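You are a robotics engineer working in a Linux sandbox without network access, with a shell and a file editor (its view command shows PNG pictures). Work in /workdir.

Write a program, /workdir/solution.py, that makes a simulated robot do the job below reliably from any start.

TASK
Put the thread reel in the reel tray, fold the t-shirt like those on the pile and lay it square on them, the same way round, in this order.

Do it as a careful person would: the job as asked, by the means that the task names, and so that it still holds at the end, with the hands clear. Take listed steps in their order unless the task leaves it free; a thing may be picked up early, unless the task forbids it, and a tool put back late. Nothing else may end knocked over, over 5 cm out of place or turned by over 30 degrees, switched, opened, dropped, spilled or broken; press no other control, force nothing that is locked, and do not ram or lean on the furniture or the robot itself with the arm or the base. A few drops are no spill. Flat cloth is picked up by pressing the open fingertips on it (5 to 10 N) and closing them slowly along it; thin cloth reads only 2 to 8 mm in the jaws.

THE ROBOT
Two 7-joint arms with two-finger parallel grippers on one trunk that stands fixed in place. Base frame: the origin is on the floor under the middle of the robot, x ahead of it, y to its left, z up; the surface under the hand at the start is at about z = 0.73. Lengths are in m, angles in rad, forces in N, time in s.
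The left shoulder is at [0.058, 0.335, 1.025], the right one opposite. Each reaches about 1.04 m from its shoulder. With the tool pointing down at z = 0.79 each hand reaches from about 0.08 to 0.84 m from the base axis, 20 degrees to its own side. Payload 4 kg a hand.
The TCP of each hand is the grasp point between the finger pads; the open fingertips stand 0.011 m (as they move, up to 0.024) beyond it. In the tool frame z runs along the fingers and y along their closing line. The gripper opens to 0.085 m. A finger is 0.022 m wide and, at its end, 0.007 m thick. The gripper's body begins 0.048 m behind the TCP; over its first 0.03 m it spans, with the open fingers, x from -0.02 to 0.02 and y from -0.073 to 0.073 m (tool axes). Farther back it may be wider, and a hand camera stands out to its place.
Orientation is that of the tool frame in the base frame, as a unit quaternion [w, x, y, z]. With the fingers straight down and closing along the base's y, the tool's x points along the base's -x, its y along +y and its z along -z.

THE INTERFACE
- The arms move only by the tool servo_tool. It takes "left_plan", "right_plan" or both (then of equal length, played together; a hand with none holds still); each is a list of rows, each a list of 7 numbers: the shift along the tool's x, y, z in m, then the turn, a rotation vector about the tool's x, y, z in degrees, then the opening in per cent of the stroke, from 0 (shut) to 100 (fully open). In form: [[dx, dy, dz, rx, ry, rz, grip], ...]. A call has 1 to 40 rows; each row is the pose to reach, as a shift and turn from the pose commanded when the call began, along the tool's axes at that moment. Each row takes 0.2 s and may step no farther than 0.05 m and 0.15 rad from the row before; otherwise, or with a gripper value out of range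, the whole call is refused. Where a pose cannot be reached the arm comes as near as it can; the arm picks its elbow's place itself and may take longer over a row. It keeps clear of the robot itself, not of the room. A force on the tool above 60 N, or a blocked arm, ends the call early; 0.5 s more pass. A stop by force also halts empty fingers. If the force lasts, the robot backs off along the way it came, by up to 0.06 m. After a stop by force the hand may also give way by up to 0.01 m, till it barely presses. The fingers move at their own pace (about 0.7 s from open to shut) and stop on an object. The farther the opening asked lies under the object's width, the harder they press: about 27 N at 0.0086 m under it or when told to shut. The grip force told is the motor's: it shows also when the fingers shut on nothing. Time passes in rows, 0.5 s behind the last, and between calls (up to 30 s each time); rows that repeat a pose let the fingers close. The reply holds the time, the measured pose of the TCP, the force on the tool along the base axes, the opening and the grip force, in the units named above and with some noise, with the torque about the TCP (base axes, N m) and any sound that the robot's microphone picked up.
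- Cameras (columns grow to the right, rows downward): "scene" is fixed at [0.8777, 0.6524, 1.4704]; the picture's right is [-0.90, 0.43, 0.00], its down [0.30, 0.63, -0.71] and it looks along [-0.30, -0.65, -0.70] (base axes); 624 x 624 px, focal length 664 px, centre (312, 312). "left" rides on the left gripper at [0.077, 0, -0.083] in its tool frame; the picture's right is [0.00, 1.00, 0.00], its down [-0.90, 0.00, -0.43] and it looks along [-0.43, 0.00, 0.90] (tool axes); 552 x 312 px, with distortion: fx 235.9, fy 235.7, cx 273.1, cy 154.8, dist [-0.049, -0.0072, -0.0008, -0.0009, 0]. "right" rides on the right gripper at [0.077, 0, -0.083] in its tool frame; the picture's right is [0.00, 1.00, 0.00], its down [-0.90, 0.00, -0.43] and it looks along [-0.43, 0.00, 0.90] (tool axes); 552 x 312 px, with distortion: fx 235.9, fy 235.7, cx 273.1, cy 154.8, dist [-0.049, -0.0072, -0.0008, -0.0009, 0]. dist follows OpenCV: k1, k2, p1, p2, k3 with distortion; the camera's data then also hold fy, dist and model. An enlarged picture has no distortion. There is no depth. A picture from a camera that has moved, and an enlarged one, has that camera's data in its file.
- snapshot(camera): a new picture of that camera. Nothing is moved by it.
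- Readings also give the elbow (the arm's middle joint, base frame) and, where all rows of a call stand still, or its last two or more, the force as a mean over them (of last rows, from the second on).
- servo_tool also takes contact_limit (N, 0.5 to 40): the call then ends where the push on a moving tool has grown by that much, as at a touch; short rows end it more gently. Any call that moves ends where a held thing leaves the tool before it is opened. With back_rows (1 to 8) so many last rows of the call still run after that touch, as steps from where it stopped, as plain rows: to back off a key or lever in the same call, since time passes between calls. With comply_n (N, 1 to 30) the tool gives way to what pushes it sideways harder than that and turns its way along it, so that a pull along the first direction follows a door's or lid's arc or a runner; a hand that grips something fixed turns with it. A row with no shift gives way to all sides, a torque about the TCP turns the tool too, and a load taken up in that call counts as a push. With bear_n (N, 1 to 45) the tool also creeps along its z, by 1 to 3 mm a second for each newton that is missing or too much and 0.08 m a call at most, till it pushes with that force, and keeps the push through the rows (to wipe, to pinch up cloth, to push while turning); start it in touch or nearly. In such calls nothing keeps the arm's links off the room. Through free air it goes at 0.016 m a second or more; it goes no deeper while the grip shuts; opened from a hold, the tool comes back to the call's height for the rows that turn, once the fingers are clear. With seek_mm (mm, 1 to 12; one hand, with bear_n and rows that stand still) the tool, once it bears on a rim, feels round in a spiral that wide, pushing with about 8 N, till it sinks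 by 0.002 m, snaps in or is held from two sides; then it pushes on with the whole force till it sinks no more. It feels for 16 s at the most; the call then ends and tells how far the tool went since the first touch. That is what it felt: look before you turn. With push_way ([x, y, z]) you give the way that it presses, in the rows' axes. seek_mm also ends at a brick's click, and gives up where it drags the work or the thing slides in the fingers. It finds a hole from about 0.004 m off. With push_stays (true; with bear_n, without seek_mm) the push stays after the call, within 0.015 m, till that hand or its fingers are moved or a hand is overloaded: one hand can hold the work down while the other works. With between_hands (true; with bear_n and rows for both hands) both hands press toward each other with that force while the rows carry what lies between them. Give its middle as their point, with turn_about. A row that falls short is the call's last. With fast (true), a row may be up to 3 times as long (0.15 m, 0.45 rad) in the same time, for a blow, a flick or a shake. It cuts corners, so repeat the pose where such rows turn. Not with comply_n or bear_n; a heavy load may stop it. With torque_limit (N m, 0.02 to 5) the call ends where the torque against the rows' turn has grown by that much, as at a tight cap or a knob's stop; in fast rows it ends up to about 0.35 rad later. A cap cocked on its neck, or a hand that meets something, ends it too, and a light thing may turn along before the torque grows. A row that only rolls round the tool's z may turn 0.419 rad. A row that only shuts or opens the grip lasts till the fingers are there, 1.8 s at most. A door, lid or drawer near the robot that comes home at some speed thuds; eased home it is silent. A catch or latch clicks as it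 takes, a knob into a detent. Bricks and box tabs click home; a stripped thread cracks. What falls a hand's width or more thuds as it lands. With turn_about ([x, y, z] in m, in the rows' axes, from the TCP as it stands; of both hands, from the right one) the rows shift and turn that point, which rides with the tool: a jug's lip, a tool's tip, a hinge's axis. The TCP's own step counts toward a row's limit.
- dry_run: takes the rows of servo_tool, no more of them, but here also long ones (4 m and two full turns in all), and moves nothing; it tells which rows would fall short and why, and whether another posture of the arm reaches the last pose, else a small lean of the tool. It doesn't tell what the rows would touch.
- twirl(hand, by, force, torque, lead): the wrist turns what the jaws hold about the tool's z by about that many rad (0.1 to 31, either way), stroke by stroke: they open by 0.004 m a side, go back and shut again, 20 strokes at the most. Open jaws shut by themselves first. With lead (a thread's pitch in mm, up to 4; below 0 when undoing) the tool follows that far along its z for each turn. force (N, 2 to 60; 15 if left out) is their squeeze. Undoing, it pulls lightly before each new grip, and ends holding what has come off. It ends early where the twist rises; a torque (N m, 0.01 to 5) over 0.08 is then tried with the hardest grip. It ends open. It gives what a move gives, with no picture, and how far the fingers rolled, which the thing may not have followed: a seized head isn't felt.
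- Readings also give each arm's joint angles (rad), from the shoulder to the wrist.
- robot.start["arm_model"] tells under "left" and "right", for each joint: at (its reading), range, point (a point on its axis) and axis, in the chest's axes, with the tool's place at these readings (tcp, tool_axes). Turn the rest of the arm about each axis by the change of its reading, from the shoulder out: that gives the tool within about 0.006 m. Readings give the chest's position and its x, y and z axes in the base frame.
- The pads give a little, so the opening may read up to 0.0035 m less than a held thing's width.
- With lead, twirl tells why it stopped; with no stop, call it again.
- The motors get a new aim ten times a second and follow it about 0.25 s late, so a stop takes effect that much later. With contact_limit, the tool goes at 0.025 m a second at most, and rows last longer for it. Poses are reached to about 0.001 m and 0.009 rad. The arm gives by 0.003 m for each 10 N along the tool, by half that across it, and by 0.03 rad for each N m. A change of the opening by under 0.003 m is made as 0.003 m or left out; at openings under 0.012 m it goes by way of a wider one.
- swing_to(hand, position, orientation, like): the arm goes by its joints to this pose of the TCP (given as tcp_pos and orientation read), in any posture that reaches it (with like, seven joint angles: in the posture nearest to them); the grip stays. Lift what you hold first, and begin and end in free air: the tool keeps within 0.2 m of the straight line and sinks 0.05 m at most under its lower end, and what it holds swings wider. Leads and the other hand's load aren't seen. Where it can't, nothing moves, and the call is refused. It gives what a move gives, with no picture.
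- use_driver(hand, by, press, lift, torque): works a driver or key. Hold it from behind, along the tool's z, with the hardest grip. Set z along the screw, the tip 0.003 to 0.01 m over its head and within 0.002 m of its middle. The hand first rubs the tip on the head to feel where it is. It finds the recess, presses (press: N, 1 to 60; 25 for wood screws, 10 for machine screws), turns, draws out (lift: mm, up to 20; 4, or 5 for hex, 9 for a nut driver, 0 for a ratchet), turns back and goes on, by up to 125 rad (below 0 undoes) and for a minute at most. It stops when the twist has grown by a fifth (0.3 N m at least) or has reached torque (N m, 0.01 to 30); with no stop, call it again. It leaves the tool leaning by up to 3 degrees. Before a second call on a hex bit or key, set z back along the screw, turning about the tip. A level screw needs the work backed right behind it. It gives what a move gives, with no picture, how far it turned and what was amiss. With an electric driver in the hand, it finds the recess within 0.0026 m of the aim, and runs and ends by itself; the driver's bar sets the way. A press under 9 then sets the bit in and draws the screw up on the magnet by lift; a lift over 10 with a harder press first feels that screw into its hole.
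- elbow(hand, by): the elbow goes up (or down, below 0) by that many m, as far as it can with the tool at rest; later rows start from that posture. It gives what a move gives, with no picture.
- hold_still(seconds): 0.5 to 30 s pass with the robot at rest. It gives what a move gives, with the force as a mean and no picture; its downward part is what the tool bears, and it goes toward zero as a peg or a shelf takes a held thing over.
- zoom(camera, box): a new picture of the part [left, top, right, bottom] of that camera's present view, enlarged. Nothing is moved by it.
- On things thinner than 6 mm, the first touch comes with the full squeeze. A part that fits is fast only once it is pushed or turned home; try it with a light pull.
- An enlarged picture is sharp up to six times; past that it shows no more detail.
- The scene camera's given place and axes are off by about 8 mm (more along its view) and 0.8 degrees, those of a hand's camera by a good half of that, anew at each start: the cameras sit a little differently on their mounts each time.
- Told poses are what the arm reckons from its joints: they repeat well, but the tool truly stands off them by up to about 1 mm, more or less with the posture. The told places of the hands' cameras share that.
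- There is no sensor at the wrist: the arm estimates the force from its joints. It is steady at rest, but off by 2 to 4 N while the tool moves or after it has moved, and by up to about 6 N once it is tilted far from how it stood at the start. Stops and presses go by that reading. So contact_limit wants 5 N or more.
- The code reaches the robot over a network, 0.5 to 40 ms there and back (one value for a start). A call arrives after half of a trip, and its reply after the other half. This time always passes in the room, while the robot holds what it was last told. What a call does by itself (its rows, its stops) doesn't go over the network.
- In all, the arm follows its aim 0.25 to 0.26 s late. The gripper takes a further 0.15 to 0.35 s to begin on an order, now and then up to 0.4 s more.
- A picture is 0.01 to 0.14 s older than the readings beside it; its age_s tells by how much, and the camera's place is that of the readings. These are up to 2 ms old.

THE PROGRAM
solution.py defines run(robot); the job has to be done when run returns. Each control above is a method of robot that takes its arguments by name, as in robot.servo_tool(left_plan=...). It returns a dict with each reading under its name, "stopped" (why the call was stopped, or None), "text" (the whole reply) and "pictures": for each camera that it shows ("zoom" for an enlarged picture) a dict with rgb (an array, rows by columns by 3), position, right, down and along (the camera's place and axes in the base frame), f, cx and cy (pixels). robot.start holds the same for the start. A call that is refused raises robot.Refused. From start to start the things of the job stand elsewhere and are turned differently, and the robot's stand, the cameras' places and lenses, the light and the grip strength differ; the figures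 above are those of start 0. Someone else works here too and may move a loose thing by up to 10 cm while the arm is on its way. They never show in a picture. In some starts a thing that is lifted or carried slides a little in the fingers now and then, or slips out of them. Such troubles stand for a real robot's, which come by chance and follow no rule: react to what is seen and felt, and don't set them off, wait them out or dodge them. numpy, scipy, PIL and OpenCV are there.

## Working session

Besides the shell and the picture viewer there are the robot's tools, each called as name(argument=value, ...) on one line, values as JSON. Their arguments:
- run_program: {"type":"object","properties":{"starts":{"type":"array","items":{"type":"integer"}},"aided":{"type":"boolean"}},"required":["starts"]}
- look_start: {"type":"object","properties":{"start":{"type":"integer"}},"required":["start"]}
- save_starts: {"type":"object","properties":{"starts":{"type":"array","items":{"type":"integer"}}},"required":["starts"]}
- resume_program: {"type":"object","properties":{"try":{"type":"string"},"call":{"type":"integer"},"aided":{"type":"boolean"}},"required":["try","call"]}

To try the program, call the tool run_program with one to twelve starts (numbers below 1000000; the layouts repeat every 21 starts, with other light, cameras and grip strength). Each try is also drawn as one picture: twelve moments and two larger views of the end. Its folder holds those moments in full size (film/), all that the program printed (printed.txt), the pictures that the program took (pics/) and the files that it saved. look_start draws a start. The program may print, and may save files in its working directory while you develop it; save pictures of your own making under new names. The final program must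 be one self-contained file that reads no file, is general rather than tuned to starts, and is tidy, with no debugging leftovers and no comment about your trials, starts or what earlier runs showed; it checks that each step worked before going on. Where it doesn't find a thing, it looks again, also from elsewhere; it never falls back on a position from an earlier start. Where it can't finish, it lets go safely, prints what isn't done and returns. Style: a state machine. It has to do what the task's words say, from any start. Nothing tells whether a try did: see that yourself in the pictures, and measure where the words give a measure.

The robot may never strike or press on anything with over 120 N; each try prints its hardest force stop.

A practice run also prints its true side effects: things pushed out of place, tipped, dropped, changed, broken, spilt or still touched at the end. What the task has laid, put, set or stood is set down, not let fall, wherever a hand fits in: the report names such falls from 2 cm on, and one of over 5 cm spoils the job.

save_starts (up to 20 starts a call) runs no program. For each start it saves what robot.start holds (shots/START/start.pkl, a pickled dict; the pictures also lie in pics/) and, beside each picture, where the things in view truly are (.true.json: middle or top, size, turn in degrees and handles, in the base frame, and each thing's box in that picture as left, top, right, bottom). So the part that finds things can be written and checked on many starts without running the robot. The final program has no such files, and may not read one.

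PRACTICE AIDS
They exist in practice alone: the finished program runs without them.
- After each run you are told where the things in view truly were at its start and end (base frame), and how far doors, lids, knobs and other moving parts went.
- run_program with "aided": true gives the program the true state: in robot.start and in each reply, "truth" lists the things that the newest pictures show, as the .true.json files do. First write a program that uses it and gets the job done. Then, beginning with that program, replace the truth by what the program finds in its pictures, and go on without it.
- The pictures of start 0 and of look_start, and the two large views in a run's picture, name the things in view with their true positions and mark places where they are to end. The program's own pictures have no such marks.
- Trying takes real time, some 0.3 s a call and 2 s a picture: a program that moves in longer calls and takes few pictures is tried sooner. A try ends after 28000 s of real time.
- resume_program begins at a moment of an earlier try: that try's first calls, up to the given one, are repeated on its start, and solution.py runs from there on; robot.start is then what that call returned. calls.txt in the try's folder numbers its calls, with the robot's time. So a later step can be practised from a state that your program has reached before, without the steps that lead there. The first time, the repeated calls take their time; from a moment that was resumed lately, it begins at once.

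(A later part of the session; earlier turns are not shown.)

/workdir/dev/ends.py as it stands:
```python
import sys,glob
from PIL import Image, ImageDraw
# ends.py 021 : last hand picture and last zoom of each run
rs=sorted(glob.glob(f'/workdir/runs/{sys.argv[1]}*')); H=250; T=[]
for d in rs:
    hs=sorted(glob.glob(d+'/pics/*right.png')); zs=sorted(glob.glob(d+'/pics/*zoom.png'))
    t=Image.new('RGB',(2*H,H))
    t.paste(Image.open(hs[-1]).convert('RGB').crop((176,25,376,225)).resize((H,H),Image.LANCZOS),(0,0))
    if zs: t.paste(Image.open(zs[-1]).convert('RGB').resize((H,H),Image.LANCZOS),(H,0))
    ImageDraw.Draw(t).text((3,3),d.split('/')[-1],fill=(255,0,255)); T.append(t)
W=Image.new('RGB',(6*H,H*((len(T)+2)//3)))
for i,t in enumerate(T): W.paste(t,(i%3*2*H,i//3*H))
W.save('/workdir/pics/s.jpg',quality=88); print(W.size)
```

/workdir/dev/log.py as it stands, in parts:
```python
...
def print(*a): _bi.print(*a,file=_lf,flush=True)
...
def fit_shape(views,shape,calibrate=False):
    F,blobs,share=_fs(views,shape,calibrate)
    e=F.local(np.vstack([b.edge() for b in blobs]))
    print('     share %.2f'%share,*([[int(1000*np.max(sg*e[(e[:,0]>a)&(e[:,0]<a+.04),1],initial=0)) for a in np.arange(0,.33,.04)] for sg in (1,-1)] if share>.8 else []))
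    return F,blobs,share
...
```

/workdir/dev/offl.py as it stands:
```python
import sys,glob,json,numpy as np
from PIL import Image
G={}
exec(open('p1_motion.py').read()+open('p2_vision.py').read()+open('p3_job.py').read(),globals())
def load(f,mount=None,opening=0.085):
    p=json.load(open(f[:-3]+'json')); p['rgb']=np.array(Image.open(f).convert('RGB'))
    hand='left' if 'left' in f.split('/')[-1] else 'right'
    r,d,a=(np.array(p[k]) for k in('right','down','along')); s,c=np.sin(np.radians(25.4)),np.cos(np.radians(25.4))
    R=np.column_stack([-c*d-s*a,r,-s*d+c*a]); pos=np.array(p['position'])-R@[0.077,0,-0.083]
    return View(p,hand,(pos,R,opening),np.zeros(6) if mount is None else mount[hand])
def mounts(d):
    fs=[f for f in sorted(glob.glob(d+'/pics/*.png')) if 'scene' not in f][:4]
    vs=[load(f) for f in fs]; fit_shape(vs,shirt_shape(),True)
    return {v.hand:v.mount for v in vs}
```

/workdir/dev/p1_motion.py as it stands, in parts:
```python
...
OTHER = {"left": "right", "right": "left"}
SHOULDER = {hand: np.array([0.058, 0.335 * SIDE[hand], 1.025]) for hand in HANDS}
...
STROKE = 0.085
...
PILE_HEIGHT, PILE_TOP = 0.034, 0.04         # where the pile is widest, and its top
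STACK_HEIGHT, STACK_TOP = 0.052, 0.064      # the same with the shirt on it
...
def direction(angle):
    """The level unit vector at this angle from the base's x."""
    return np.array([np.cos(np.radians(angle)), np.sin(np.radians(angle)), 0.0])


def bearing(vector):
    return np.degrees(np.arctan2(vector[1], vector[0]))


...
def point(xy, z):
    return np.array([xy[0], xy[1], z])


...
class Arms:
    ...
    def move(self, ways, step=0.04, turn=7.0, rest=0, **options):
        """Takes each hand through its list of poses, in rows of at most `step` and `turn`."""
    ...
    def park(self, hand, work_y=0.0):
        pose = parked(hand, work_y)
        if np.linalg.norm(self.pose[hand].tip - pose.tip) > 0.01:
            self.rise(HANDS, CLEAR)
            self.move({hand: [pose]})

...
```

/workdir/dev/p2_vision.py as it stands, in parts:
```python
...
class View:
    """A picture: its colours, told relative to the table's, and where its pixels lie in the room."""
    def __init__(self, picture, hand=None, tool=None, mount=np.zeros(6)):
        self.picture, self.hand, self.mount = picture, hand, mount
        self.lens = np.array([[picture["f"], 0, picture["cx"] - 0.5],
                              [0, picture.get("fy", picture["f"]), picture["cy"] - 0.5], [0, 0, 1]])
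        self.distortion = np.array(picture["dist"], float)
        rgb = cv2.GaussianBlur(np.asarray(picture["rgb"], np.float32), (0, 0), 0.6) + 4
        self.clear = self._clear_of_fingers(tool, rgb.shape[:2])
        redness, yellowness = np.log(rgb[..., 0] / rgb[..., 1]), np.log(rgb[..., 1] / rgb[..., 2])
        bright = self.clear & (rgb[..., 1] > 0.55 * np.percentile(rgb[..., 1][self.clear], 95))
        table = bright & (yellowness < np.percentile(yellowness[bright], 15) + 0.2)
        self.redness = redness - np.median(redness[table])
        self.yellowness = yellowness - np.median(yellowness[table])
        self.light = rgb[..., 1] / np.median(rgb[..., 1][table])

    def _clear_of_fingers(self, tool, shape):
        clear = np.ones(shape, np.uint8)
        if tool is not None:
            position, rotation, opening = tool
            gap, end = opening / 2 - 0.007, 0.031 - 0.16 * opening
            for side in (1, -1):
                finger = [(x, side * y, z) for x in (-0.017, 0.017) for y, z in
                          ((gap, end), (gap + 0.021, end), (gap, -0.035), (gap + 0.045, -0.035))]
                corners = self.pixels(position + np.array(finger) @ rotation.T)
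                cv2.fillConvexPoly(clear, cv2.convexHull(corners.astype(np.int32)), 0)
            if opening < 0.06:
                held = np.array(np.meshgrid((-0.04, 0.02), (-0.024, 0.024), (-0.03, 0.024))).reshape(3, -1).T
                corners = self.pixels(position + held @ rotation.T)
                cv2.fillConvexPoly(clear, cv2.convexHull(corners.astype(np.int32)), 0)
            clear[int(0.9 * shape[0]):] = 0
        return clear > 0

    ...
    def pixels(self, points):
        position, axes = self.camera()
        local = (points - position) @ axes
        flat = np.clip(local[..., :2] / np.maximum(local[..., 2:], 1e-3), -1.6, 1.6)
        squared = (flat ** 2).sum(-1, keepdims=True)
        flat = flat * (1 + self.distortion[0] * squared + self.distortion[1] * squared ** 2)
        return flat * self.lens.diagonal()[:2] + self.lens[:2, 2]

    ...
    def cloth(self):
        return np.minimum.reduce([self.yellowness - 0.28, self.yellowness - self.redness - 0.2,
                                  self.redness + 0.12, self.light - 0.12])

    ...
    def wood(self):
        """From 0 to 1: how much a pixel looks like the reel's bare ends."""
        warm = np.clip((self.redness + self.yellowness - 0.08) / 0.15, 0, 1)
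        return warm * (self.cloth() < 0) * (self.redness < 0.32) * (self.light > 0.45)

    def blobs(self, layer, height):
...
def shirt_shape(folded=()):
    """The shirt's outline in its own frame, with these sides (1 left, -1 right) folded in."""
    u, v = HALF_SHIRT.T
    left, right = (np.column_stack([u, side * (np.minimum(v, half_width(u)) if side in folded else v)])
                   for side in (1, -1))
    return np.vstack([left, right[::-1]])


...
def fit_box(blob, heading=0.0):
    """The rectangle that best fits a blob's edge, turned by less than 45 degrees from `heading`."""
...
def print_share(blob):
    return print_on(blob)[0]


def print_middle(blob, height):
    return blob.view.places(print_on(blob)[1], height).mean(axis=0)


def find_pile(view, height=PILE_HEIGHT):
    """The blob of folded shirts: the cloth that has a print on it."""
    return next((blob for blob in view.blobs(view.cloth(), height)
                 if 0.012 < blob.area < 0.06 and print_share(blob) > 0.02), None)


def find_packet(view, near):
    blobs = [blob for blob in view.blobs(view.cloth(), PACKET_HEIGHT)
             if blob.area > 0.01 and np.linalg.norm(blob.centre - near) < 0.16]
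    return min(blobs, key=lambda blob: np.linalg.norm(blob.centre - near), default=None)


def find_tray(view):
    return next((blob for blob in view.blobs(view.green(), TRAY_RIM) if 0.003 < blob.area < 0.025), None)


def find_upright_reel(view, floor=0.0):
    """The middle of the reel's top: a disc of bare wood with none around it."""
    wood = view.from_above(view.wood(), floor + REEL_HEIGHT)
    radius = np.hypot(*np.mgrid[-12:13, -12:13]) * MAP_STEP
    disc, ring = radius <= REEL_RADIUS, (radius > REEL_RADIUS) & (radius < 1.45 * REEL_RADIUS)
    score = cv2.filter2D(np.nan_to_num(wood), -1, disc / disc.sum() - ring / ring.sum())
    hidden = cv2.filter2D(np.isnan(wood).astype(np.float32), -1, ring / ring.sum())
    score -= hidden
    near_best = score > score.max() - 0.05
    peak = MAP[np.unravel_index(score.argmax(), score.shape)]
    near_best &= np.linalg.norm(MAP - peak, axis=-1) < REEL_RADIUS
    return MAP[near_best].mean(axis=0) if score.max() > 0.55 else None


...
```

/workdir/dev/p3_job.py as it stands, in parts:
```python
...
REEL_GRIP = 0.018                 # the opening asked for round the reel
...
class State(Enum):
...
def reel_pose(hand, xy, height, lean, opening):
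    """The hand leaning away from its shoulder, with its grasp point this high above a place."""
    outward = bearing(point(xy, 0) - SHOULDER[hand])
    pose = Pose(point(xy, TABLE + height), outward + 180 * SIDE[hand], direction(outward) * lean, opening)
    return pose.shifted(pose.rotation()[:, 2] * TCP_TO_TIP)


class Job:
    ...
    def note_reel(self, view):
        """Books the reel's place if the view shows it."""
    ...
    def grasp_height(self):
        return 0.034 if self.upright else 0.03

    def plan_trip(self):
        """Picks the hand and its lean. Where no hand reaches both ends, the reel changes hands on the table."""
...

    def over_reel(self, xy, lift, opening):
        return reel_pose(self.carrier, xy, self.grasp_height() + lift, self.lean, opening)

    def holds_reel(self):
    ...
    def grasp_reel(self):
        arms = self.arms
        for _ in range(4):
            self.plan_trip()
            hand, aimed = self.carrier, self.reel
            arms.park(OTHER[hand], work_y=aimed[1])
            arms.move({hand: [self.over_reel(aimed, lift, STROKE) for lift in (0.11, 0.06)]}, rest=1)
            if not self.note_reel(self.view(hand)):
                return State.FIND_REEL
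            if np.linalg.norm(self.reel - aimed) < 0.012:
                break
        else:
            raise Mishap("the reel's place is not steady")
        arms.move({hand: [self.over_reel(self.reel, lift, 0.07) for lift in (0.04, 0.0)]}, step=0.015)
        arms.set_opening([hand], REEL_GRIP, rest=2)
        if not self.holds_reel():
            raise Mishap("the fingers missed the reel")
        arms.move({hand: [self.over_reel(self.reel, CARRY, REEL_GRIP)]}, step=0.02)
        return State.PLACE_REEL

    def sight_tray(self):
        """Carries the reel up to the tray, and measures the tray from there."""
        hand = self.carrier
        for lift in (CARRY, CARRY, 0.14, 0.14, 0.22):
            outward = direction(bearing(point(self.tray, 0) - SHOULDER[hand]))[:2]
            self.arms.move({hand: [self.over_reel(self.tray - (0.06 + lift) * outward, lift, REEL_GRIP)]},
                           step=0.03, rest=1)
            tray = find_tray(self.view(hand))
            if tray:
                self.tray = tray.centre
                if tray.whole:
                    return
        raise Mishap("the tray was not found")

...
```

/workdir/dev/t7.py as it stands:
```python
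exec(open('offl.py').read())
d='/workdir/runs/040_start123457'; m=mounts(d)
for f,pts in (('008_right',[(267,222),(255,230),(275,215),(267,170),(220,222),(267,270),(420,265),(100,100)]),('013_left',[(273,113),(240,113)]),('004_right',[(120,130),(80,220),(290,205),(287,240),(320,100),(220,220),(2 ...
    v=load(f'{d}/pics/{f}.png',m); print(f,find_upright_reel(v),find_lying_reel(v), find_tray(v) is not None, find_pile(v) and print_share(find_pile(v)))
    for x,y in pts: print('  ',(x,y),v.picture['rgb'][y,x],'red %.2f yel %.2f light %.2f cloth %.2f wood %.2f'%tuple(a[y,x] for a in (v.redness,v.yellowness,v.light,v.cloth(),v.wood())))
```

```bash
cd /workdir/dev; cat > t8.py <<'E'
# colour statistics at true places in the start pictures
exec(open('offl.py').read())
import pickle
from multiprocessing import Pool
def sample(v,pts):
    px=v.pixels(np.array(pts,float)).round().astype(int); h,w=v.clear.shape
    ok=(px[:,0]>2)&(px[:,0]<w-3)&(px[:,1]>2)&(px[:,1]<h-3); px=px[ok]; px=px[v.clear[px[:,1],px[:,0]]]
    return px
def one(f):
    v=load(f); T={}
    for cam in('scene','left','right'):
        for t in json.load(open(f.rsplit('_',1)[0]+f'_{cam}.true.json'))['things']: T.setdefault(t['name']+('top' if 'top' in t else ''),t)
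    o={'f':f.split('/')[3]+f.split('_')[-1][0]}
    rgb=v.picture['rgb'].astype(float)
    def st(px): 
        y,x=px[:,1],px[:,0]; return np.column_stack([rgb[y,x],v.redness[y,x],v.yellowness[y,x],v.light[y,x],v.cloth()[y,x]])
    c=np.array(T['yellow t-shirt']['own_corners']); hm=(c[0]+c[1])/2; nk=np.array(T['yellow t-shirt']['neck'])
    o['shirt']=st(sample(v,[hm+(nk-hm)*a+(c[1]-c[0])*b for a in np.linspace(.1,.9,14) for b in np.linspace(-.38,.38,14)]))
    r=np.array(T['thread reel']['centre'])+[0,0,.021]
    p=find_upright_reel(v); o['err']=None if p is None else np.linalg.norm(p-r[:2])
    o['reel']=st(sample(v,[r+[a,b,0] for a in(-.005,0,.005) for b in(-.005,0,.005)]))
    o['ring']=st(sample(v,[np.array([r[0],r[1],.73])+0.065*direction(a) for a in range(0,360,15)]))
    t=find_tray(v); o['tray']=None if t is None else (np.linalg.norm(t.centre-T['reel traytop']['top'][:2]),t.whole)
    b=find_pile(v); o['pile']=None if b is None else (print_share(b),b.whole)
    o['clip']=(rgb[v.clear]>=252).mean(0)
    return o
if __name__=='__main__':
    fs=sorted(glob.glob('/workdir/shots/*/pics/000_left.png')+glob.glob('/workdir/shots/*/pics/000_right.png'))
    with Pool(2) as p: R=p.map(one,fs)
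    pickle.dump(R,open('t8.pkl','wb'))
    np.set_printoptions(precision=2,suppress=True,linewidth=200)
    print(len(R),'clip>5%:',sum(o['clip'].max()>.05 for o in R),'>20%',sum(o['clip'].max()>.2 for o in R))
    for k in('shirt','reel'):
        M=np.array([np.median(o[k],0) for o in R if len(o[k])>=9]); print(k,len(M)); print(np.percentile(M,[0,2,10,50,90,98,100],axis=0))
    print('shirt not cloth',[(o['f'],round((o['shirt'][:,6]<0).mean(),2)) for o in R if len(o['shirt'])>9 and (o['shirt'][:,6]<0).mean()>.01])
    for o in R:
        if len(o['reel'])>=9 and (o['err'] is None or o['err']>.015): print('reel',o['f'],o['err'],np.median(o['reel'],0),o['clip'])
        if len(o['reel'])==0 and o['err'] is not None and o['err']>.02: print('false',o['f'],o['err'])
E
python3 t8.py
```

```text
280 clip>5%: 51 >20% 21
shirt 280
[[ 89.    79.    40.     0.11   0.48   0.47   0.15]
 [123.74 100.58  49.53   0.13   0.5    0.56   0.17]
 [144.   120.    59.     0.14   0.59   0.63   0.24]
 [170.   142.    73.     0.15   0.62   0.74   0.26]
 [203.1  168.55  89.     0.17   0.65   0.84   0.27]
 [222.05 183.97  99.42   0.18   0.66   0.98   0.28]
 [248.   203.   109.     0.24   0.67   1.2    0.28]]
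reel 185
[[ 93.    66.    57.    -0.03  -0.01   0.37  -0.5 ]
 [158.04 127.72  92.     0.     0.     0.71  -0.28]
 [172.   145.   108.8    0.1    0.13   0.78  -0.18]
 [207.   174.   133.     0.15   0.24   0.86  -0.12]
 [244.   205.6  164.     0.17   0.28   1.1   -0.08]
 [255.   223.   203.88   0.2    0.31   1.26  -0.06]
 [255.   253.   231.     0.54   0.35   1.34  -0.04]]
shirt not cloth [('18r', np.float64(0.01))]
reel 0r 0.025503570314084918 [93.   66.   57.    0.54  0.24  0.37 -0.5 ] [0.   0.   0.07]
reel 1r 0.017088007490634362 [187.   161.   143.     0.11   0.13   0.89  -0.18] [0. 0. 0.]
reel 18r 0.030083217912982022 [223.   208.   193.    -0.    -0.     1.19  -0.28] [0. 0. 0.]
reel 200006r None [210.   172.   124.     0.2    0.32   1.33  -0.09] [0. 0. 0.]
reel 200008r None [212.   168.   118.     0.22   0.35   1.06  -0.07] [0. 0. 0.]
reel 200011r 0.020862646045024334 [205.   202.   199.     0.02   0.03   1.07  -0.25] [0. 0. 0.]
reel 200016l None [223.   193.   147.     0.13   0.23   0.89  -0.11] [0. 0. 0.]
reel 200023r 0.023086792761229675 [206.   199.   199.     0.     0.     1.23  -0.28] [0. 0. 0.]
reel 200027r 0.021296843793283574 [225.   216.   201.     0.02   0.03   1.05  -0.25] [0. 0. 0.]
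false 200030r 0.9055252619336471
reel 200031r 0.02311384866265168 [213.   196.   183.     0.     0.     1.1   -0.28] [0. 0. 0.]
reel 200037r None [222.   181.   131.     0.21   0.32   1.19  -0.08] [0.04 0.   0.  ]
reel 200039r 0.015297058540777704 [222.   195.   164.     0.11   0.18   1.25  -0.13] [0. 0. 0.]
reel 200046r None [255.   253.   210.    -0.03   0.14   1.31  -0.14] [0.06 0.05 0.04]
reel 200048r 0.01720465053408449 [197.   174.   144.     0.06   0.07   0.98  -0.21] [0. 0. 0.]
reel 200058r 0.028388182204728177 [195.   206.   212.    -0.    -0.01   1.05  -0.29] [0. 0. 0.]
reel 200059r 0.02173834298090634 [213.   198.   197.     0.    -0.     1.    -0.28] [0. 0. 0.]
reel 200069r 0.018767584347011593 [173.   172.   164.     0.06   0.08   1.01  -0.2 ] [0. 0. 0.]
reel 200074r 0.01969771560359138 [221.   202.   183.     0.04   0.06   0.94  -0.22] [0. 0. 0.]
reel 200076r None [214.   198.   180.     0.1    0.1    1.24  -0.2 ] [0. 0. 0.]
reel 200090r 0.017088007490634324 [203.   179.   155.     0.06   0.08   1.19  -0.2 ] [0. 0. 0.]
reel 200098r 0.025720722298479954 [255.   246.   231.     0.     0.     1.34  -0.28] [0.04 0.01 0.  ]
false 200112r 0.9159151464822249
reel 200116r 0.015231546211726985 [197.   177.   156.     0.09   0.14   0.96  -0.15] [0. 0. 0.]
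reel 7r 0.028962044126752434 [210.   217.   222.     0.02   0.02   1.28  -0.26] [0. 0. 0.]
reel 9r 0.01861182419861009 [221.   191.   162.     0.05   0.05   1.06  -0.23] [0. 0. 0.]
```

```bash
cd /workdir/dev; cat > t9.py <<'E'
import pickle,numpy as np
from PIL import Image, ImageDraw
R=pickle.load(open('t8.pkl','rb')); np.set_printoptions(precision=2,suppress=True,linewidth=200)
S=sorted(R,key=lambda o:-o['clip'].sum())[:12]
for o in S: print(o['f'],o['clip'],o['err'],o['tray'],o['pile'],np.median(o['shirt'],0))
names=[o['f'] for o in S[:8]]+['200016l','200030r','200112r','200046r']
print('right: tray none',[o['f'] for o in R if o['f'][-1]=='r' and (o['tray'] is None or o['tray'][0]>.03)],'pile none',[o['f'] for o in R if o['f'][-1]=='r' and o['pile'] is None])
print(np.percentile([o['pile'][0] for o in R if o['f'][-1]=='r' and o['pile'] and o['pile'][1]],[0,2,10,50,90,100])*100)
W=Image.new('RGB',(400*4,226*3))
for i,n in enumerate(names):
    t=Image.open(f"/workdir/shots/{n[:-1]}/pics/000_{'left' if n[-1]=='l' else 'right'}.png").convert('RGB').resize((400,226),Image.LANCZOS); ImageDraw.Draw(t).text((3,3),n,fill=(255,0,255)); W.paste(t,(i%4*400,i//4*226))
W.save('/workdir/pics/s.jpg',quality=90)
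E
python3 t9.py
```

```text
200005l [0.54 0.55 0.55] 0.0030000000000003357 (np.float64(0.019168837618236907), np.False_) None [194.   168.5   91.     0.14   0.6    0.67   0.25]
17l [0.55 0.54 0.54] 0.004999999999999283 (np.float64(0.02280164021279303), np.False_) None [221.   192.5  104.     0.14   0.59   0.76   0.25]
200062l [0.53 0.41 0.21] 0.006082762530297778 (np.float64(0.03493250510571019), np.False_) None [210.   165.    81.     0.24   0.64   0.65   0.2 ]
200107l [0.41 0.37 0.18] 0.008944271909999043 (np.float64(0.03523961200975532), np.False_) None [238.   203.   100.     0.16   0.63   0.8    0.27]
11l [0.35 0.34 0.19] None None None [183.   158.    82.     0.15   0.62   0.64   0.26]
200009l [0.38 0.33 0.16] 0.003162277660168417 (np.float64(0.02447007847285487), np.False_) None [190.   158.    75.     0.18   0.66   0.63   0.28]
3l [0.56 0.23 0.03] 0.007071067811865152 (np.float64(0.04388187290165164), np.False_) None [227.5  189.    95.     0.16   0.61   0.77   0.25]
200077l [0.02 0.28 0.36] 0.0016996731711977234 (np.float64(0.028946493238561855), np.False_) (np.float64(0.06251224769743288), np.False_) [205.   186.   100.     0.14   0.6    0.75   0.26]
200086l [0.27 0.19 0.18] 0.0037267799625000336 None None [195.   165.    88.     0.15   0.6    0.68   0.25]
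16l [0.39 0.24 0.  ] 0.008602325267042783 (np.float64(0.044941238179115585), np.True_) None [190.   152.    72.     0.18   0.61   0.67   0.24]
200031l [0.36 0.18 0.05] 0.010816653826391824 (np.float64(0.017093860160857278), np.False_) None [180.   147.    73.     0.15   0.62   0.62   0.26]
200117l [0.37 0.12 0.  ] 0.007695597587076712 (np.float64(0.021567631578046764), np.False_) None [149.   120.    59.     0.17   0.59   0.52   0.23]
right: tray none ['19r', '200009r', '200011r', '200023r', '200030r', '200046r', '200051r', '200056r', '200095r', '200114r'] pile none []
[7.   7.63 7.87 8.43 8.94 9.24]
```

View /workdir/pics/s.jpg

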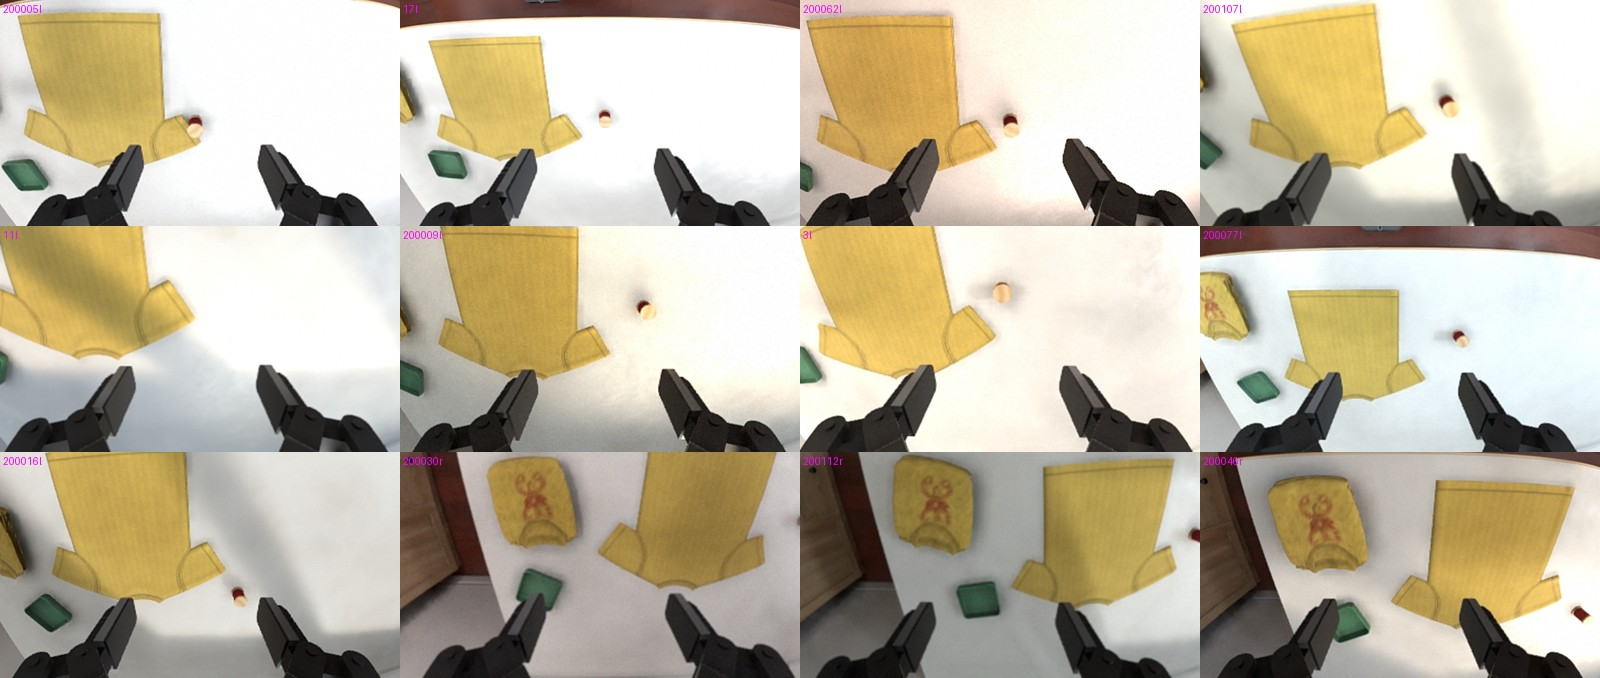

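```bash
cd /workdir/dev; cat > t10.py <<'E'
exec(open('offl.py').read())
np.set_printoptions(precision=2,suppress=True,linewidth=200)
M=[]
for f in sorted(glob.glob('/workdir/shots/*/pics/000_right.png')+glob.glob('/workdir/shots/*/pics/000_left.png')):
    v=load(f); rgb=v.picture['rgb'].astype(float); t=v.clear&(abs(v.redness)<.08)&(abs(v.yellowness)<.08)&(v.light>.5); u=t&(rgb.max(-1)<250)
    c=np.median(rgb[u],0); M.append([np.log(c[0]/c[1]),np.log(c[1]/c[2]),np.median(rgb[t][:,1]),np.percentile(rgb[t][:,1],90)])
    if '123457' in f: print(f,np.array(M[-1]))
print(np.percentile(M,[0,1,5,50,95,99,100],axis=0))
for n in('200030','200112'): print(find_upright_reel(load(f'/workdir/shots/{n}/pics/000_right.png')))
E
python3 t10.py; ls /workdir/runs/040_start88/pics | grep png | tr '\n' ' '
```

```text
/workdir/shots/123457/pics/000_left.png [  0.02   0.04 208.   247.  ]
/workdir/shots/123457/pics/000_right.png [  0.25   0.15 169.   210.  ]
[[ -0.22  -0.12 128.   157.  ]
 [ -0.05  -0.04 147.   171.95]
 [ -0.03  -0.03 156.95 185.95]
 [  0.02   0.03 193.   218.  ]
 [  0.09   0.1  242.   255.  ]
 [  0.13   0.13 254.   255.  ]
 [  0.25   0.17 255.   255.  ]]
[ 0.6  -0.55]
[ 0.57 -0.55]
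000_left.png 000_right.png 000_scene.png 003_left.png 004_right.png 008_left.png 014_left.png 023_right.png 026_right.png 040_right.png 053_right.png 069_right.png 071_right.png 080_right.png 082_right.png 101_right.png 
```

```bash
cd /workdir/dev; cat > t11.py <<'E'
# stress test: recorded pictures under other exposure, cast and sun
exec(open('offl.py').read())
import pickle,os,collections
from multiprocessing import Pool
cv2.setNumThreads(1)
AUG={'base':None,'dark':(110,0,0,0),'hot':(255,0,0,0),'blown':(295,.02,.03,0),'red':(190,.27,.17,0),'redsun':(185,.27,.17,1),'redhot':(235,.15,.13,0),'blue':(200,-.22,-.12,0),'bluesun':(195,-.22,-.12,1),'sun':(215,.02,.03,1)}
def aug(f,m,a,opening=0.085,seed=0):
    v=load(f,m,opening)
    if AUG[a] is None: return v
    L,rg,gb,sun=AUG[a]; rgb=v.picture['rgb'].astype(float)
    t=v.clear&(abs(v.redness)<.08)&(abs(v.yellowness)<.08)&(v.light>.5)
    g=np.array([np.exp(rg),1,np.exp(-gb)])*L/np.median(rgb[t],0); out=rgb*g
    if sun:
        r=np.random.default_rng(seed); an=r.uniform(0,6.28); y,x=np.mgrid[:312,:552]
        s=np.clip(((x-272)*np.cos(an)+(y-180)*np.sin(an)+r.uniform(-20,70))/25+.5,0,1)[...,None]
        out=out*(0.9+s*np.array([.42,.39,.32]))
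    p=dict(v.picture); p['rgb']=np.clip(out,0,255).astype(np.uint8)
    r,d,al=(np.array(p[k]) for k in('right','down','along')); s,c=np.sin(np.radians(25.4)),np.cos(np.radians(25.4))
    R=np.column_stack([-c*d-s*al,r,-s*d+c*al]); pos=np.array(p['position'])-R@[0.077,0,-0.083]
    return View(p,v.hand,(pos,R,opening),v.mount)
def reel(v):
    j=Job.__new__(Job); j.reel=None
    return (*j.reel,j.upright) if j.note_reel(v) else None
def one(d):
    fs=[f for f in sorted(glob.glob(d+'/pics/*.png')) if 'scene' not in f]
    if len(fs)!=15: return None
    m=mounts(d); O={}; seed=int(d.split('start')[1])
    for a in AUG:
        o=O[a]={}; A=lambda i,op=.085: aug(fs[i],m,a,op,seed+i)
        o['reel']=reel(A(4)); v=A(6); o['intray']=reel(v); t=find_tray(v); o['tray']=t and t.whole and tuple(t.centre)
        if FULL:
            t=find_tray(A(5,.03)); o['sight']=t and t.whole and tuple(t.centre)
            for k,(i,fo) in enumerate(((7,()),(8,(-1,)),(9,(-1,1)))):
                try: fr,_,sh=fit_shape([A(i)],shirt_shape(fo)); o[f'fit{k}']=(fr.x,fr.y,sh)
                except Mishap: o[f'fit{k}']=None
            b=find_pile(A(12)); o['pile']=b and b.whole and (*fit_box(b).centre,print_share(b))
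            o['print']=b and tuple(print_middle(b,PILE_TOP))
            b=find_packet(A(13),np.array([.55,.05])); o['packet']=b and b.whole and tuple(fit_box(b).centre)
            b=find_pile(A(14),STACK_HEIGHT); o['top']=b and b.whole and (*print_middle(b,STACK_TOP),print_share(b))
    return d,O
FULL=len(sys.argv)>1
if __name__=='__main__':
    ds=sorted(sum((glob.glob(f'/workdir/runs/{k}*') for k in('032','035','039','040')),[]))
    if FULL: ds=ds[::int(sys.argv[1])]
    with Pool(2) as p: R=[r for r in p.map(one,ds) if r]
    pickle.dump(R,open('t11.pkl','wb')); print(len(R),'runs; cells: misses/largest error mm')
    for a in AUG:
        s=f'{a:8}'
        for k in R[0][1]['base']:
            P=[(O['base'][k],O[a][k]) for _,O in R if O['base'][k] or a=='base']
            e=[np.hypot(b[0]-c[0],b[1]-c[1])*1000 for b,c in P if c]
            miss=sum(not c or (k in('reel','intray') and not c[2]) for b,c in P)
            s+=f' {k} {miss}/{max(e,default=0):.0f}'
            if k=='top': s+=' share %.3f-%.3f'%(min(c[2] for b,c in P if c),max(c[2] for b,c in P if c))
        print(s)
E
time timeout 560 python3 t11.py 2
```

```text
20 runs; cells: misses/largest error mm
base     reel 0/0 intray 0/0 tray 0/0 sight 0/0 fit0 0/0 fit1 0/0 fit2 0/0 pile 0/0 print 0/0 packet 0/0 top 0/0 share 0.095-0.111
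dark     reel 0/1 intray 0/0 tray 0/0 sight 0/0 fit0 0/0 fit1 0/0 fit2 0/11 pile 0/0 print 0/0 packet 0/0 top 0/0 share 0.093-0.111
hot      reel 0/1 intray 1/1 tray 0/0 sight 0/0 fit0 0/0 fit1 0/0 fit2 0/11 pile 0/0 print 0/0 packet 0/0 top 0/0 share 0.095-0.112
blown    reel 7/1 intray 20/0 tray 0/0 sight 0/0 fit0 0/0 fit1 0/1 fit2 0/10 pile 0/0 print 0/4 packet 0/0 top 0/3 share 0.101-0.120
red      reel 0/0 intray 0/1 tray 0/0 sight 0/0 fit0 0/0 fit1 0/1 fit2 0/11 pile 0/0 print 0/0 packet 0/0 top 0/0 share 0.094-0.112
redsun   reel 13/1 intray 4/5 tray 13/15 sight 9/5 fit0 0/5 fit1 0/4 fit2 0/22 pile 0/1 print 0/6 packet 0/2 top 1/3 share 0.088-0.128
redhot   reel 0/1 intray 1/2 tray 0/1 sight 0/1 fit0 0/0 fit1 0/2 fit2 0/11 pile 0/0 print 0/0 packet 0/0 top 0/1 share 0.097-0.112
blue     reel 0/0 intray 0/1 tray 0/0 sight 0/0 fit0 0/0 fit1 0/0 fit2 0/10 pile 0/0 print 0/0 packet 0/0 top 0/0 share 0.094-0.111
bluesun  reel 0/1 intray 0/2 tray 0/0 sight 0/0 fit0 0/0 fit1 0/1 fit2 0/12 pile 0/0 print 0/2 packet 0/0 top 0/1 share 0.095-0.111
sun      reel 4/1 intray 11/332 tray 0/0 sight 0/0 fit0 0/0 fit1 0/1 fit2 0/7 pile 0/0 print 0/2 packet 0/0 top 0/1 share 0.096-0.110
real	1m14.736s
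user	2m21.571s
sys	0m4.173s
```

```bash
cd /workdir/dev; python3 - <<'E'
s=open('p2_vision.py').read()
old=s[s.index("        redness, yellowness = np.log(rgb[..., 0]"):s.index("    def _clear_of_fingers")]
new='''        burnt, levels = rgb > 252, np.log(rgb / rgb[..., 1:2])
        self.burnt = burnt.any(axis=-1)
        bright = self.clear & (rgb[..., 1] > 0.55 * np.percentile(rgb[..., 1][self.clear], 95))
        table = bright & (levels[..., 2] > np.percentile(levels[..., 2][bright], 85) - 0.2)
        sound = table & ~self.burnt
        levels -= np.median(levels[sound if sound.sum() > 0.1 * table.sum() else table], axis=0)
        levels = np.where(burnt, levels.max(axis=-1, keepdims=True), levels)    # a burnt channel may be any brighter
        self.redness, self.yellowness = levels[..., 0] - levels[..., 1], levels[..., 1] - levels[..., 2]
        self.light = rgb[..., 1] / np.median(rgb[..., 1][table])

'''
s=s.replace(old,new)
s=s.replace('''        return warm * (self.cloth() < 0) * (self.redness < 0.32) * (self.light > 0.45)
''','''        no_cloth = np.where(self.burnt, self.yellowness < 0.47, self.cloth() < 0)
        return warm * no_cloth * (self.redness < 0.32) * (self.light > 0.45)
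''')
s=s.replace('''    hidden = cv2.filter2D(np.isnan(wood).astype(np.float32), -1, ring / ring.sum())
    score -= hidden
''','''    seen = cv2.filter2D(np.isfinite(wood).astype(np.float32), -1, ring / ring.sum(), borderType=cv2.BORDER_CONSTANT)
    score -= 1 - seen
''')
open('p2_vision.py','w').write(s)
E
cat > t12.py <<'E'
import pickle,numpy as np
R=pickle.load(open('t11.pkl','rb'))
for d,O in R:
    for a,o in O.items():
        for k,c in o.items():
            b=O['base'][k]
            if not c or (k in('reel','intray') and not c[2]) or (b and np.hypot(b[0]-c[0],b[1]-c[1])>.006): print(d[-12:],a,k,c and np.round(c,3),b and np.round(b,3))
E
time timeout 560 python3 t11.py 2; python3 t12.py | head -40
```

```text
20 runs; cells: misses/largest error mm
base     reel 0/0 intray 0/0 tray 0/0 sight 0/0 fit0 0/0 fit1 0/0 fit2 0/0 pile 0/0 print 0/0 packet 0/0 top 0/0 share 0.095-0.111
dark     reel 0/1 intray 0/1 tray 0/0 sight 0/0 fit0 0/0 fit1 0/0 fit2 0/11 pile 0/0 print 0/0 packet 0/0 top 0/0 share 0.093-0.111
hot      reel 0/1 intray 0/1 tray 0/0 sight 0/0 fit0 0/0 fit1 0/1 fit2 0/10 pile 0/0 print 0/0 packet 0/0 top 0/0 share 0.095-0.111
blown    reel 0/1 intray 5/3 tray 0/0 sight 0/0 fit0 0/0 fit1 0/1 fit2 0/11 pile 0/0 print 0/4 packet 0/0 top 0/3 share 0.101-0.120
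red      reel 0/1 intray 0/1 tray 0/0 sight 0/0 fit0 0/0 fit1 0/0 fit2 0/11 pile 0/0 print 0/0 packet 0/0 top 0/0 share 0.094-0.111
redsun   reel 1/0 intray 0/3 tray 0/0 sight 1/0 fit0 0/0 fit1 0/1 fit2 0/11 pile 0/0 print 0/6 packet 0/0 top 0/2 share 0.088-0.128
redhot   reel 0/1 intray 0/1 tray 0/0 sight 0/0 fit0 0/0 fit1 0/2 fit2 0/10 pile 0/0 print 0/0 packet 0/0 top 0/1 share 0.096-0.112
blue     reel 0/1 intray 0/1 tray 0/0 sight 0/0 fit0 0/0 fit1 0/0 fit2 0/10 pile 0/0 print 0/0 packet 0/0 top 0/0 share 0.094-0.111
bluesun  reel 0/1 intray 0/2 tray 0/0 sight 0/0 fit0 0/0 fit1 0/1 fit2 0/11 pile 0/0 print 0/2 packet 0/0 top 0/1 share 0.095-0.111
sun      reel 0/1 intray 0/2 tray 0/0 sight 0/0 fit0 0/0 fit1 0/2 fit2 0/7 pile 0/0 print 0/2 packet 0/0 top 0/1 share 0.096-0.111
/032_start20 redsun fit2 [0.332 0.14  0.783] [0.332 0.151 0.878]
/032_start20 bluesun fit2 [0.333 0.14  0.783] [0.332 0.151 0.878]
/032_start48 dark fit2 [0.324 0.103 0.793] [0.323 0.113 0.866]
/032_start48 hot fit2 [0.324 0.103 0.789] [0.323 0.113 0.866]
/032_start48 blown fit2 [0.324 0.103 0.782] [0.323 0.113 0.866]
/032_start48 red fit2 [0.324 0.103 0.785] [0.323 0.113 0.866]
/032_start48 redhot fit2 [0.324 0.103 0.785] [0.323 0.113 0.866]
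/032_start48 blue fit2 [0.324 0.103 0.793] [0.323 0.113 0.866]
/032_start53 dark fit2 [0.332 0.038 0.772] [0.33  0.049 0.81 ]
/032_start53 blown fit2 [0.332 0.037 0.784] [0.33  0.049 0.81 ]
/032_start53 red fit2 [0.332 0.037 0.761] [0.33  0.049 0.81 ]
/032_start53 bluesun fit2 [0.332 0.037 0.746] [0.33  0.049 0.81 ]
/032_start61 blown intray None [ 0.672 -0.293  1.   ]
/035_start41 blown intray None [ 0.696 -0.163  1.   ]
/035_start65 redsun fit2 [0.377 0.009 0.791] [ 0.379 -0.001  0.769]
/035_start71 redsun sight None [ 0.766 -0.257]
/035_start80 redsun reel None [0.578 0.316 1.   ]
/039_start74 hot fit2 [0.329 0.043 0.815] [0.327 0.05  1.   ]
/039_start74 redsun fit2 [0.329 0.044 0.815] [0.327 0.05  1.   ]
/039_start74 sun fit2 [0.329 0.043 0.808] [0.327 0.05  1.   ]
/039_start79 dark fit2 [0.407 0.074 0.851] [0.408 0.081 0.9  ]
/039_start79 blown fit2 [0.407 0.074 0.801] [0.408 0.081 0.9  ]
/039_start79 redsun fit2 [0.407 0.074 0.824] [0.408 0.081 0.9  ]
/039_start79 bluesun fit2 [0.407 0.074 0.835] [0.408 0.081 0.9  ]
/039_start79 sun fit2 [0.407 0.074 0.835] [0.408 0.081 0.9  ]
040_start102 blown intray None [ 0.759 -0.265  1.   ]
_start456791 blown intray None [ 0.696 -0.165  1.   ]
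/040_start91 blown intray None [ 0.762 -0.217  1.   ]
/040_start96 bluesun fit2 [ 0.368 -0.003  0.928] [ 0.369 -0.01   0.873]
_start987655 blown fit2 [0.363 0.109 0.77 ] [0.362 0.119 0.818]
_start987655 redsun fit2 [0.357 0.115 0.866] [0.362 0.119 0.818]
real	1m33.149s
user	3m0.349s
sys	0m3.210s
```

```bash
cd /workdir/dev; python3 t7.py | grep -v "^  "; cat > t13.py <<'E'
import sys; sys.argv=sys.argv[:1]
exec(open('t11.py').read().split("FULL=len")[0])
T=[]
for d,a,i in (('032_start61','blown',6),('040_start91','blown',6),('035_start41','blown',6),('035_start80','redsun',4)):
    d='/workdir/runs/'+d; fs=[f for f in sorted(glob.glob(d+'/pics/*.png')) if 'scene' not in f]; m=mounts(d)
    b=reel(aug(fs[i],m,'base')); v=aug(fs[i],m,a,.085,int(d.split('start')[1])+i)
    x,y=v.pixels(np.array([b[0],b[1],.772])).round().astype(int)
    print(v.picture['rgb'][y,x],v.burnt[y,x],'red %.2f yel %.2f light %.2f cloth %.2f wood %.2f'%tuple(q[y,x] for q in (v.redness,v.yellowness,v.light,v.cloth(),v.wood())))
    c=lambda im: cv2.resize(np.ascontiguousarray(im[y-45:y+45,x-45:x+45]),(200,200))
    T.append(np.hstack([c(v.picture['rgb']),c(np.dstack([(v.wood()*255).astype(np.uint8)]*3))]))
Image.fromarray(np.hstack(T)).save('/workdir/pics/s.jpg')
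E
python3 t13.py
```

```text
008_right [0.545 0.334] None False None
013_left [0.544 0.33 ] None False None
004_right None None True 0.08677685950413223
[255 249 181] True red 0.00 yel 0.25 light 0.97 cloth -0.03 wood 1.00
[255 250 178] True red 0.00 yel 0.29 light 0.96 cloth 0.01 wood 1.00
[255 246 174] True red 0.00 yel 0.29 light 0.97 cloth 0.01 wood 1.00
[255 170  97] True red 0.32 yel 0.32 light 0.73 cloth -0.20 wood 0.00
```

View /workdir/pics/s.jpg

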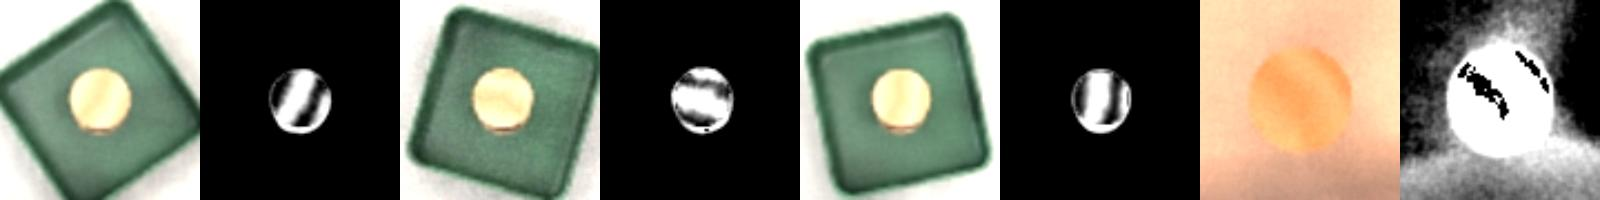

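```bash
cd /workdir/dev; python3 - <<'E'
s=open('p2_vision.py').read()
s=s.replace('''        sound = table & ~self.burnt
        levels -= np.median(levels[sound if sound.sum() > 0.1 * table.sum() else table], axis=0)
''','''        sound = cv2.erode((table & ~self.burnt).astype(np.uint8), np.ones((7, 7), np.uint8)) > 0
        levels -= np.median(levels[sound if sound.sum() > 0.01 * table.sum() else table], axis=0)
''')
s=s.replace('''        warm = np.clip((self.redness + self.yellowness - 0.08) / 0.15, 0, 1)
''','''        redness = np.maximum(self.redness, np.where(self.burnt, 0.7 * self.yellowness, -np.inf))
        warm = np.clip((redness + self.yellowness - 0.08) / 0.15, 0, 1)
''').replace("warm * no_cloth * (self.redness < 0.32)","warm * no_cloth * (self.redness < 0.32)")
open('p2_vision.py','w').write(s)
s=open('p3_job.py').read()
s=s.replace('''        arms = self.arms
        for _ in range(4):
            self.plan_trip()
            hand, aimed = self.carrier, self.reel
            arms.park(OTHER[hand], work_y=aimed[1])
            arms.move({hand: [self.over_reel(aimed, lift, STROKE) for lift in (0.11, 0.06)]}, rest=1)
''','''        """Takes a close look and grips the reel. Where the look has failed before, it is taken from further off."""
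        arms, back = self.arms, 0.025 * (self.visits[State.FIND_REEL] % 3)
        for _ in range(4):
            self.plan_trip()
            hand, aimed = self.carrier, self.reel
            arms.park(OTHER[hand], work_y=aimed[1])
            arms.move({hand: [self.over_reel(aimed, lift + back, STROKE, back) for lift in (0.11, 0.06)]}, rest=1)
''')
s=s.replace('''    def over_reel(self, xy, lift, opening):
        return reel_pose(self.carrier, xy, self.grasp_height() + lift, self.lean, opening)
''','''    def over_reel(self, xy, lift, opening, back=0.0):
        """The carrier's grip on a reel at a place, lifted, and drawn back toward the shoulder."""
        outward = direction(bearing(point(xy, 0) - SHOULDER[self.carrier]))[:2]
        return reel_pose(self.carrier, xy - back * outward, self.grasp_height() + lift, self.lean, opening)
''')
s=s.replace('''            outward = direction(bearing(point(self.tray, 0) - SHOULDER[hand]))[:2]
            self.arms.move({hand: [self.over_reel(self.tray - (0.06 + lift) * outward, lift, REEL_GRIP)]},
                           step=0.03, rest=1)
''','''            self.arms.move({hand: [self.over_reel(self.tray, lift, REEL_GRIP, 0.06 + lift)]}, step=0.03, rest=1)
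''')
s=s.replace('''        arms.move({hand: [self.over_reel(self.reel, lift, 0.07) for lift in (0.04, 0.0)]}, step=0.015)''','''        arms.move({hand: [self.over_reel(self.reel, lift, 0.07) for lift in (0.04, 0.0)]}, step=0.015)''')
open('p3_job.py','w').write(s)
E
python3 t7.py | grep -v "^  "; timeout 560 python3 t11.py 1 | cut -c1-170; python3 t12.py | grep -v fit2 | head -30
```

```text
008_right [0.54533333 0.33333333] None False None
013_left [0.544 0.33 ] None False None
004_right None None True 0.08676599474145487
34 runs; cells: misses/largest error mm
base     reel 0/0 intray 0/0 tray 0/0 sight 0/0 fit0 0/0 fit1 0/0 fit2 0/0 pile 0/0 print 0/0 packet 0/0 top 0/0 share 0.095-0.111
dark     reel 0/1 intray 0/1 tray 0/0 sight 0/0 fit0 0/0 fit1 0/0 fit2 0/12 pile 0/0 print 0/0 packet 0/0 top 0/0 share 0.093-0.111
hot      reel 0/1 intray 0/1 tray 0/0 sight 0/0 fit0 0/0 fit1 0/2 fit2 0/12 pile 0/0 print 0/0 packet 0/0 top 0/0 share 0.095-0.112
blown    reel 0/1 intray 0/2 tray 0/0 sight 0/0 fit0 0/0 fit1 0/2 fit2 0/11 pile 0/0 print 0/4 packet 0/0 top 0/3 share 0.100-0.121
red      reel 0/1 intray 0/1 tray 0/0 sight 0/0 fit0 0/0 fit1 0/1 fit2 0/11 pile 0/0 print 0/0 packet 0/0 top 0/0 share 0.095-0.112
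redsun   reel 0/1 intray 0/3 tray 0/0 sight 0/0 fit0 0/3 fit1 0/1 fit2 0/12 pile 0/0 print 0/26 packet 0/0 top 0/2 share 0.088-0.128
redhot   reel 0/1 intray 0/1 tray 0/0 sight 0/0 fit0 0/0 fit1 0/1 fit2 0/12 pile 0/0 print 0/1 packet 0/0 top 0/1 share 0.096-0.111
blue     reel 0/1 intray 0/0 tray 0/0 sight 0/0 fit0 0/0 fit1 0/0 fit2 0/2 pile 0/0 print 0/0 packet 0/0 top 0/0 share 0.094-0.111
bluesun  reel 0/1 intray 0/2 tray 0/0 sight 0/0 fit0 0/0 fit1 0/1 fit2 0/19 pile 0/0 print 0/2 packet 0/0 top 0/1 share 0.095-0.111
sun      reel 0/1 intray 0/2 tray 0/0 sight 0/0 fit0 0/0 fit1 0/2 fit2 0/19 pile 0/0 print 0/2 packet 0/0 top 0/1 share 0.096-0.111
/040_start92 redsun print [ 0.519 -0.323] [ 0.493 -0.319]
```

```bash
cd /workdir/dev; python3 t8.py | grep -E "^(false|shirt not|reel .* None)"; python3 ends.py 040; python3 t6.py 040
```

```text
shirt not cloth [('18r', np.float64(0.01))]
reel 200006r None [210.   172.   124.     0.2    0.32   1.33  -0.09] [0. 0. 0.]
reel 200008r None [212.   168.   118.     0.22   0.35   1.06  -0.07] [0. 0. 0.]
reel 200016l None [223.   193.   147.     0.13   0.23   0.89  -0.11] [0. 0. 0.]
reel 200037r None [222.   181.   131.     0.21   0.33   1.19  -0.08] [0.04 0.   0.  ]
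reel 200076r None [214.   198.   180.     0.1    0.1    1.24  -0.2 ] [0. 0. 0.]
(1500, 1000)
040_start102     pile [-11.   6.] -10 top [-9. -4.] -8 near -80 far 97 share 0.095 
/workdir/runs/040_start123457 AttributeError("'NoneType' object has no attribute 'view'")
040_start456791  pile [-12.   7.] -11 top [-19.   5.] -18 near -87 far 75 share 0.107 
040_start88      pile [-14.   7.] -12 top [-12.   1.] -11 near -79 far 88 share 0.101 
040_start91      pile [-13.   6.] -12 top [-7.  8.] -6 near -80 far 88 share 0.102 
040_start92      pile [-13.   7.] -11 top [-17.   0.] -16 near -87 far 77 share 0.105 
040_start93      pile [-14.   7.] -12 top [-18.  -2.] -17 near -85 far 76 share 0.106 
040_start94      pile [-14.   7.] -12 top [-14.   2.] -13 near -82 far 80 share 0.107 
040_start96      pile [-12.   7.] -11 top [-13.   3.] -13 near -80 far 84 share 0.100 
040_start97      pile [-13.   6.] -11 top [-17.   1.] -16 near -83 far 77 share 0.103 
040_start987655  pile [-14.   7.] -12 top [-17.   0.] -16 near -84 far 77 share 0.103 
040_start99      pile [-13.   7.] -12 top [-10.  -2.] -9 near -79 far 85 share 0.101 
```

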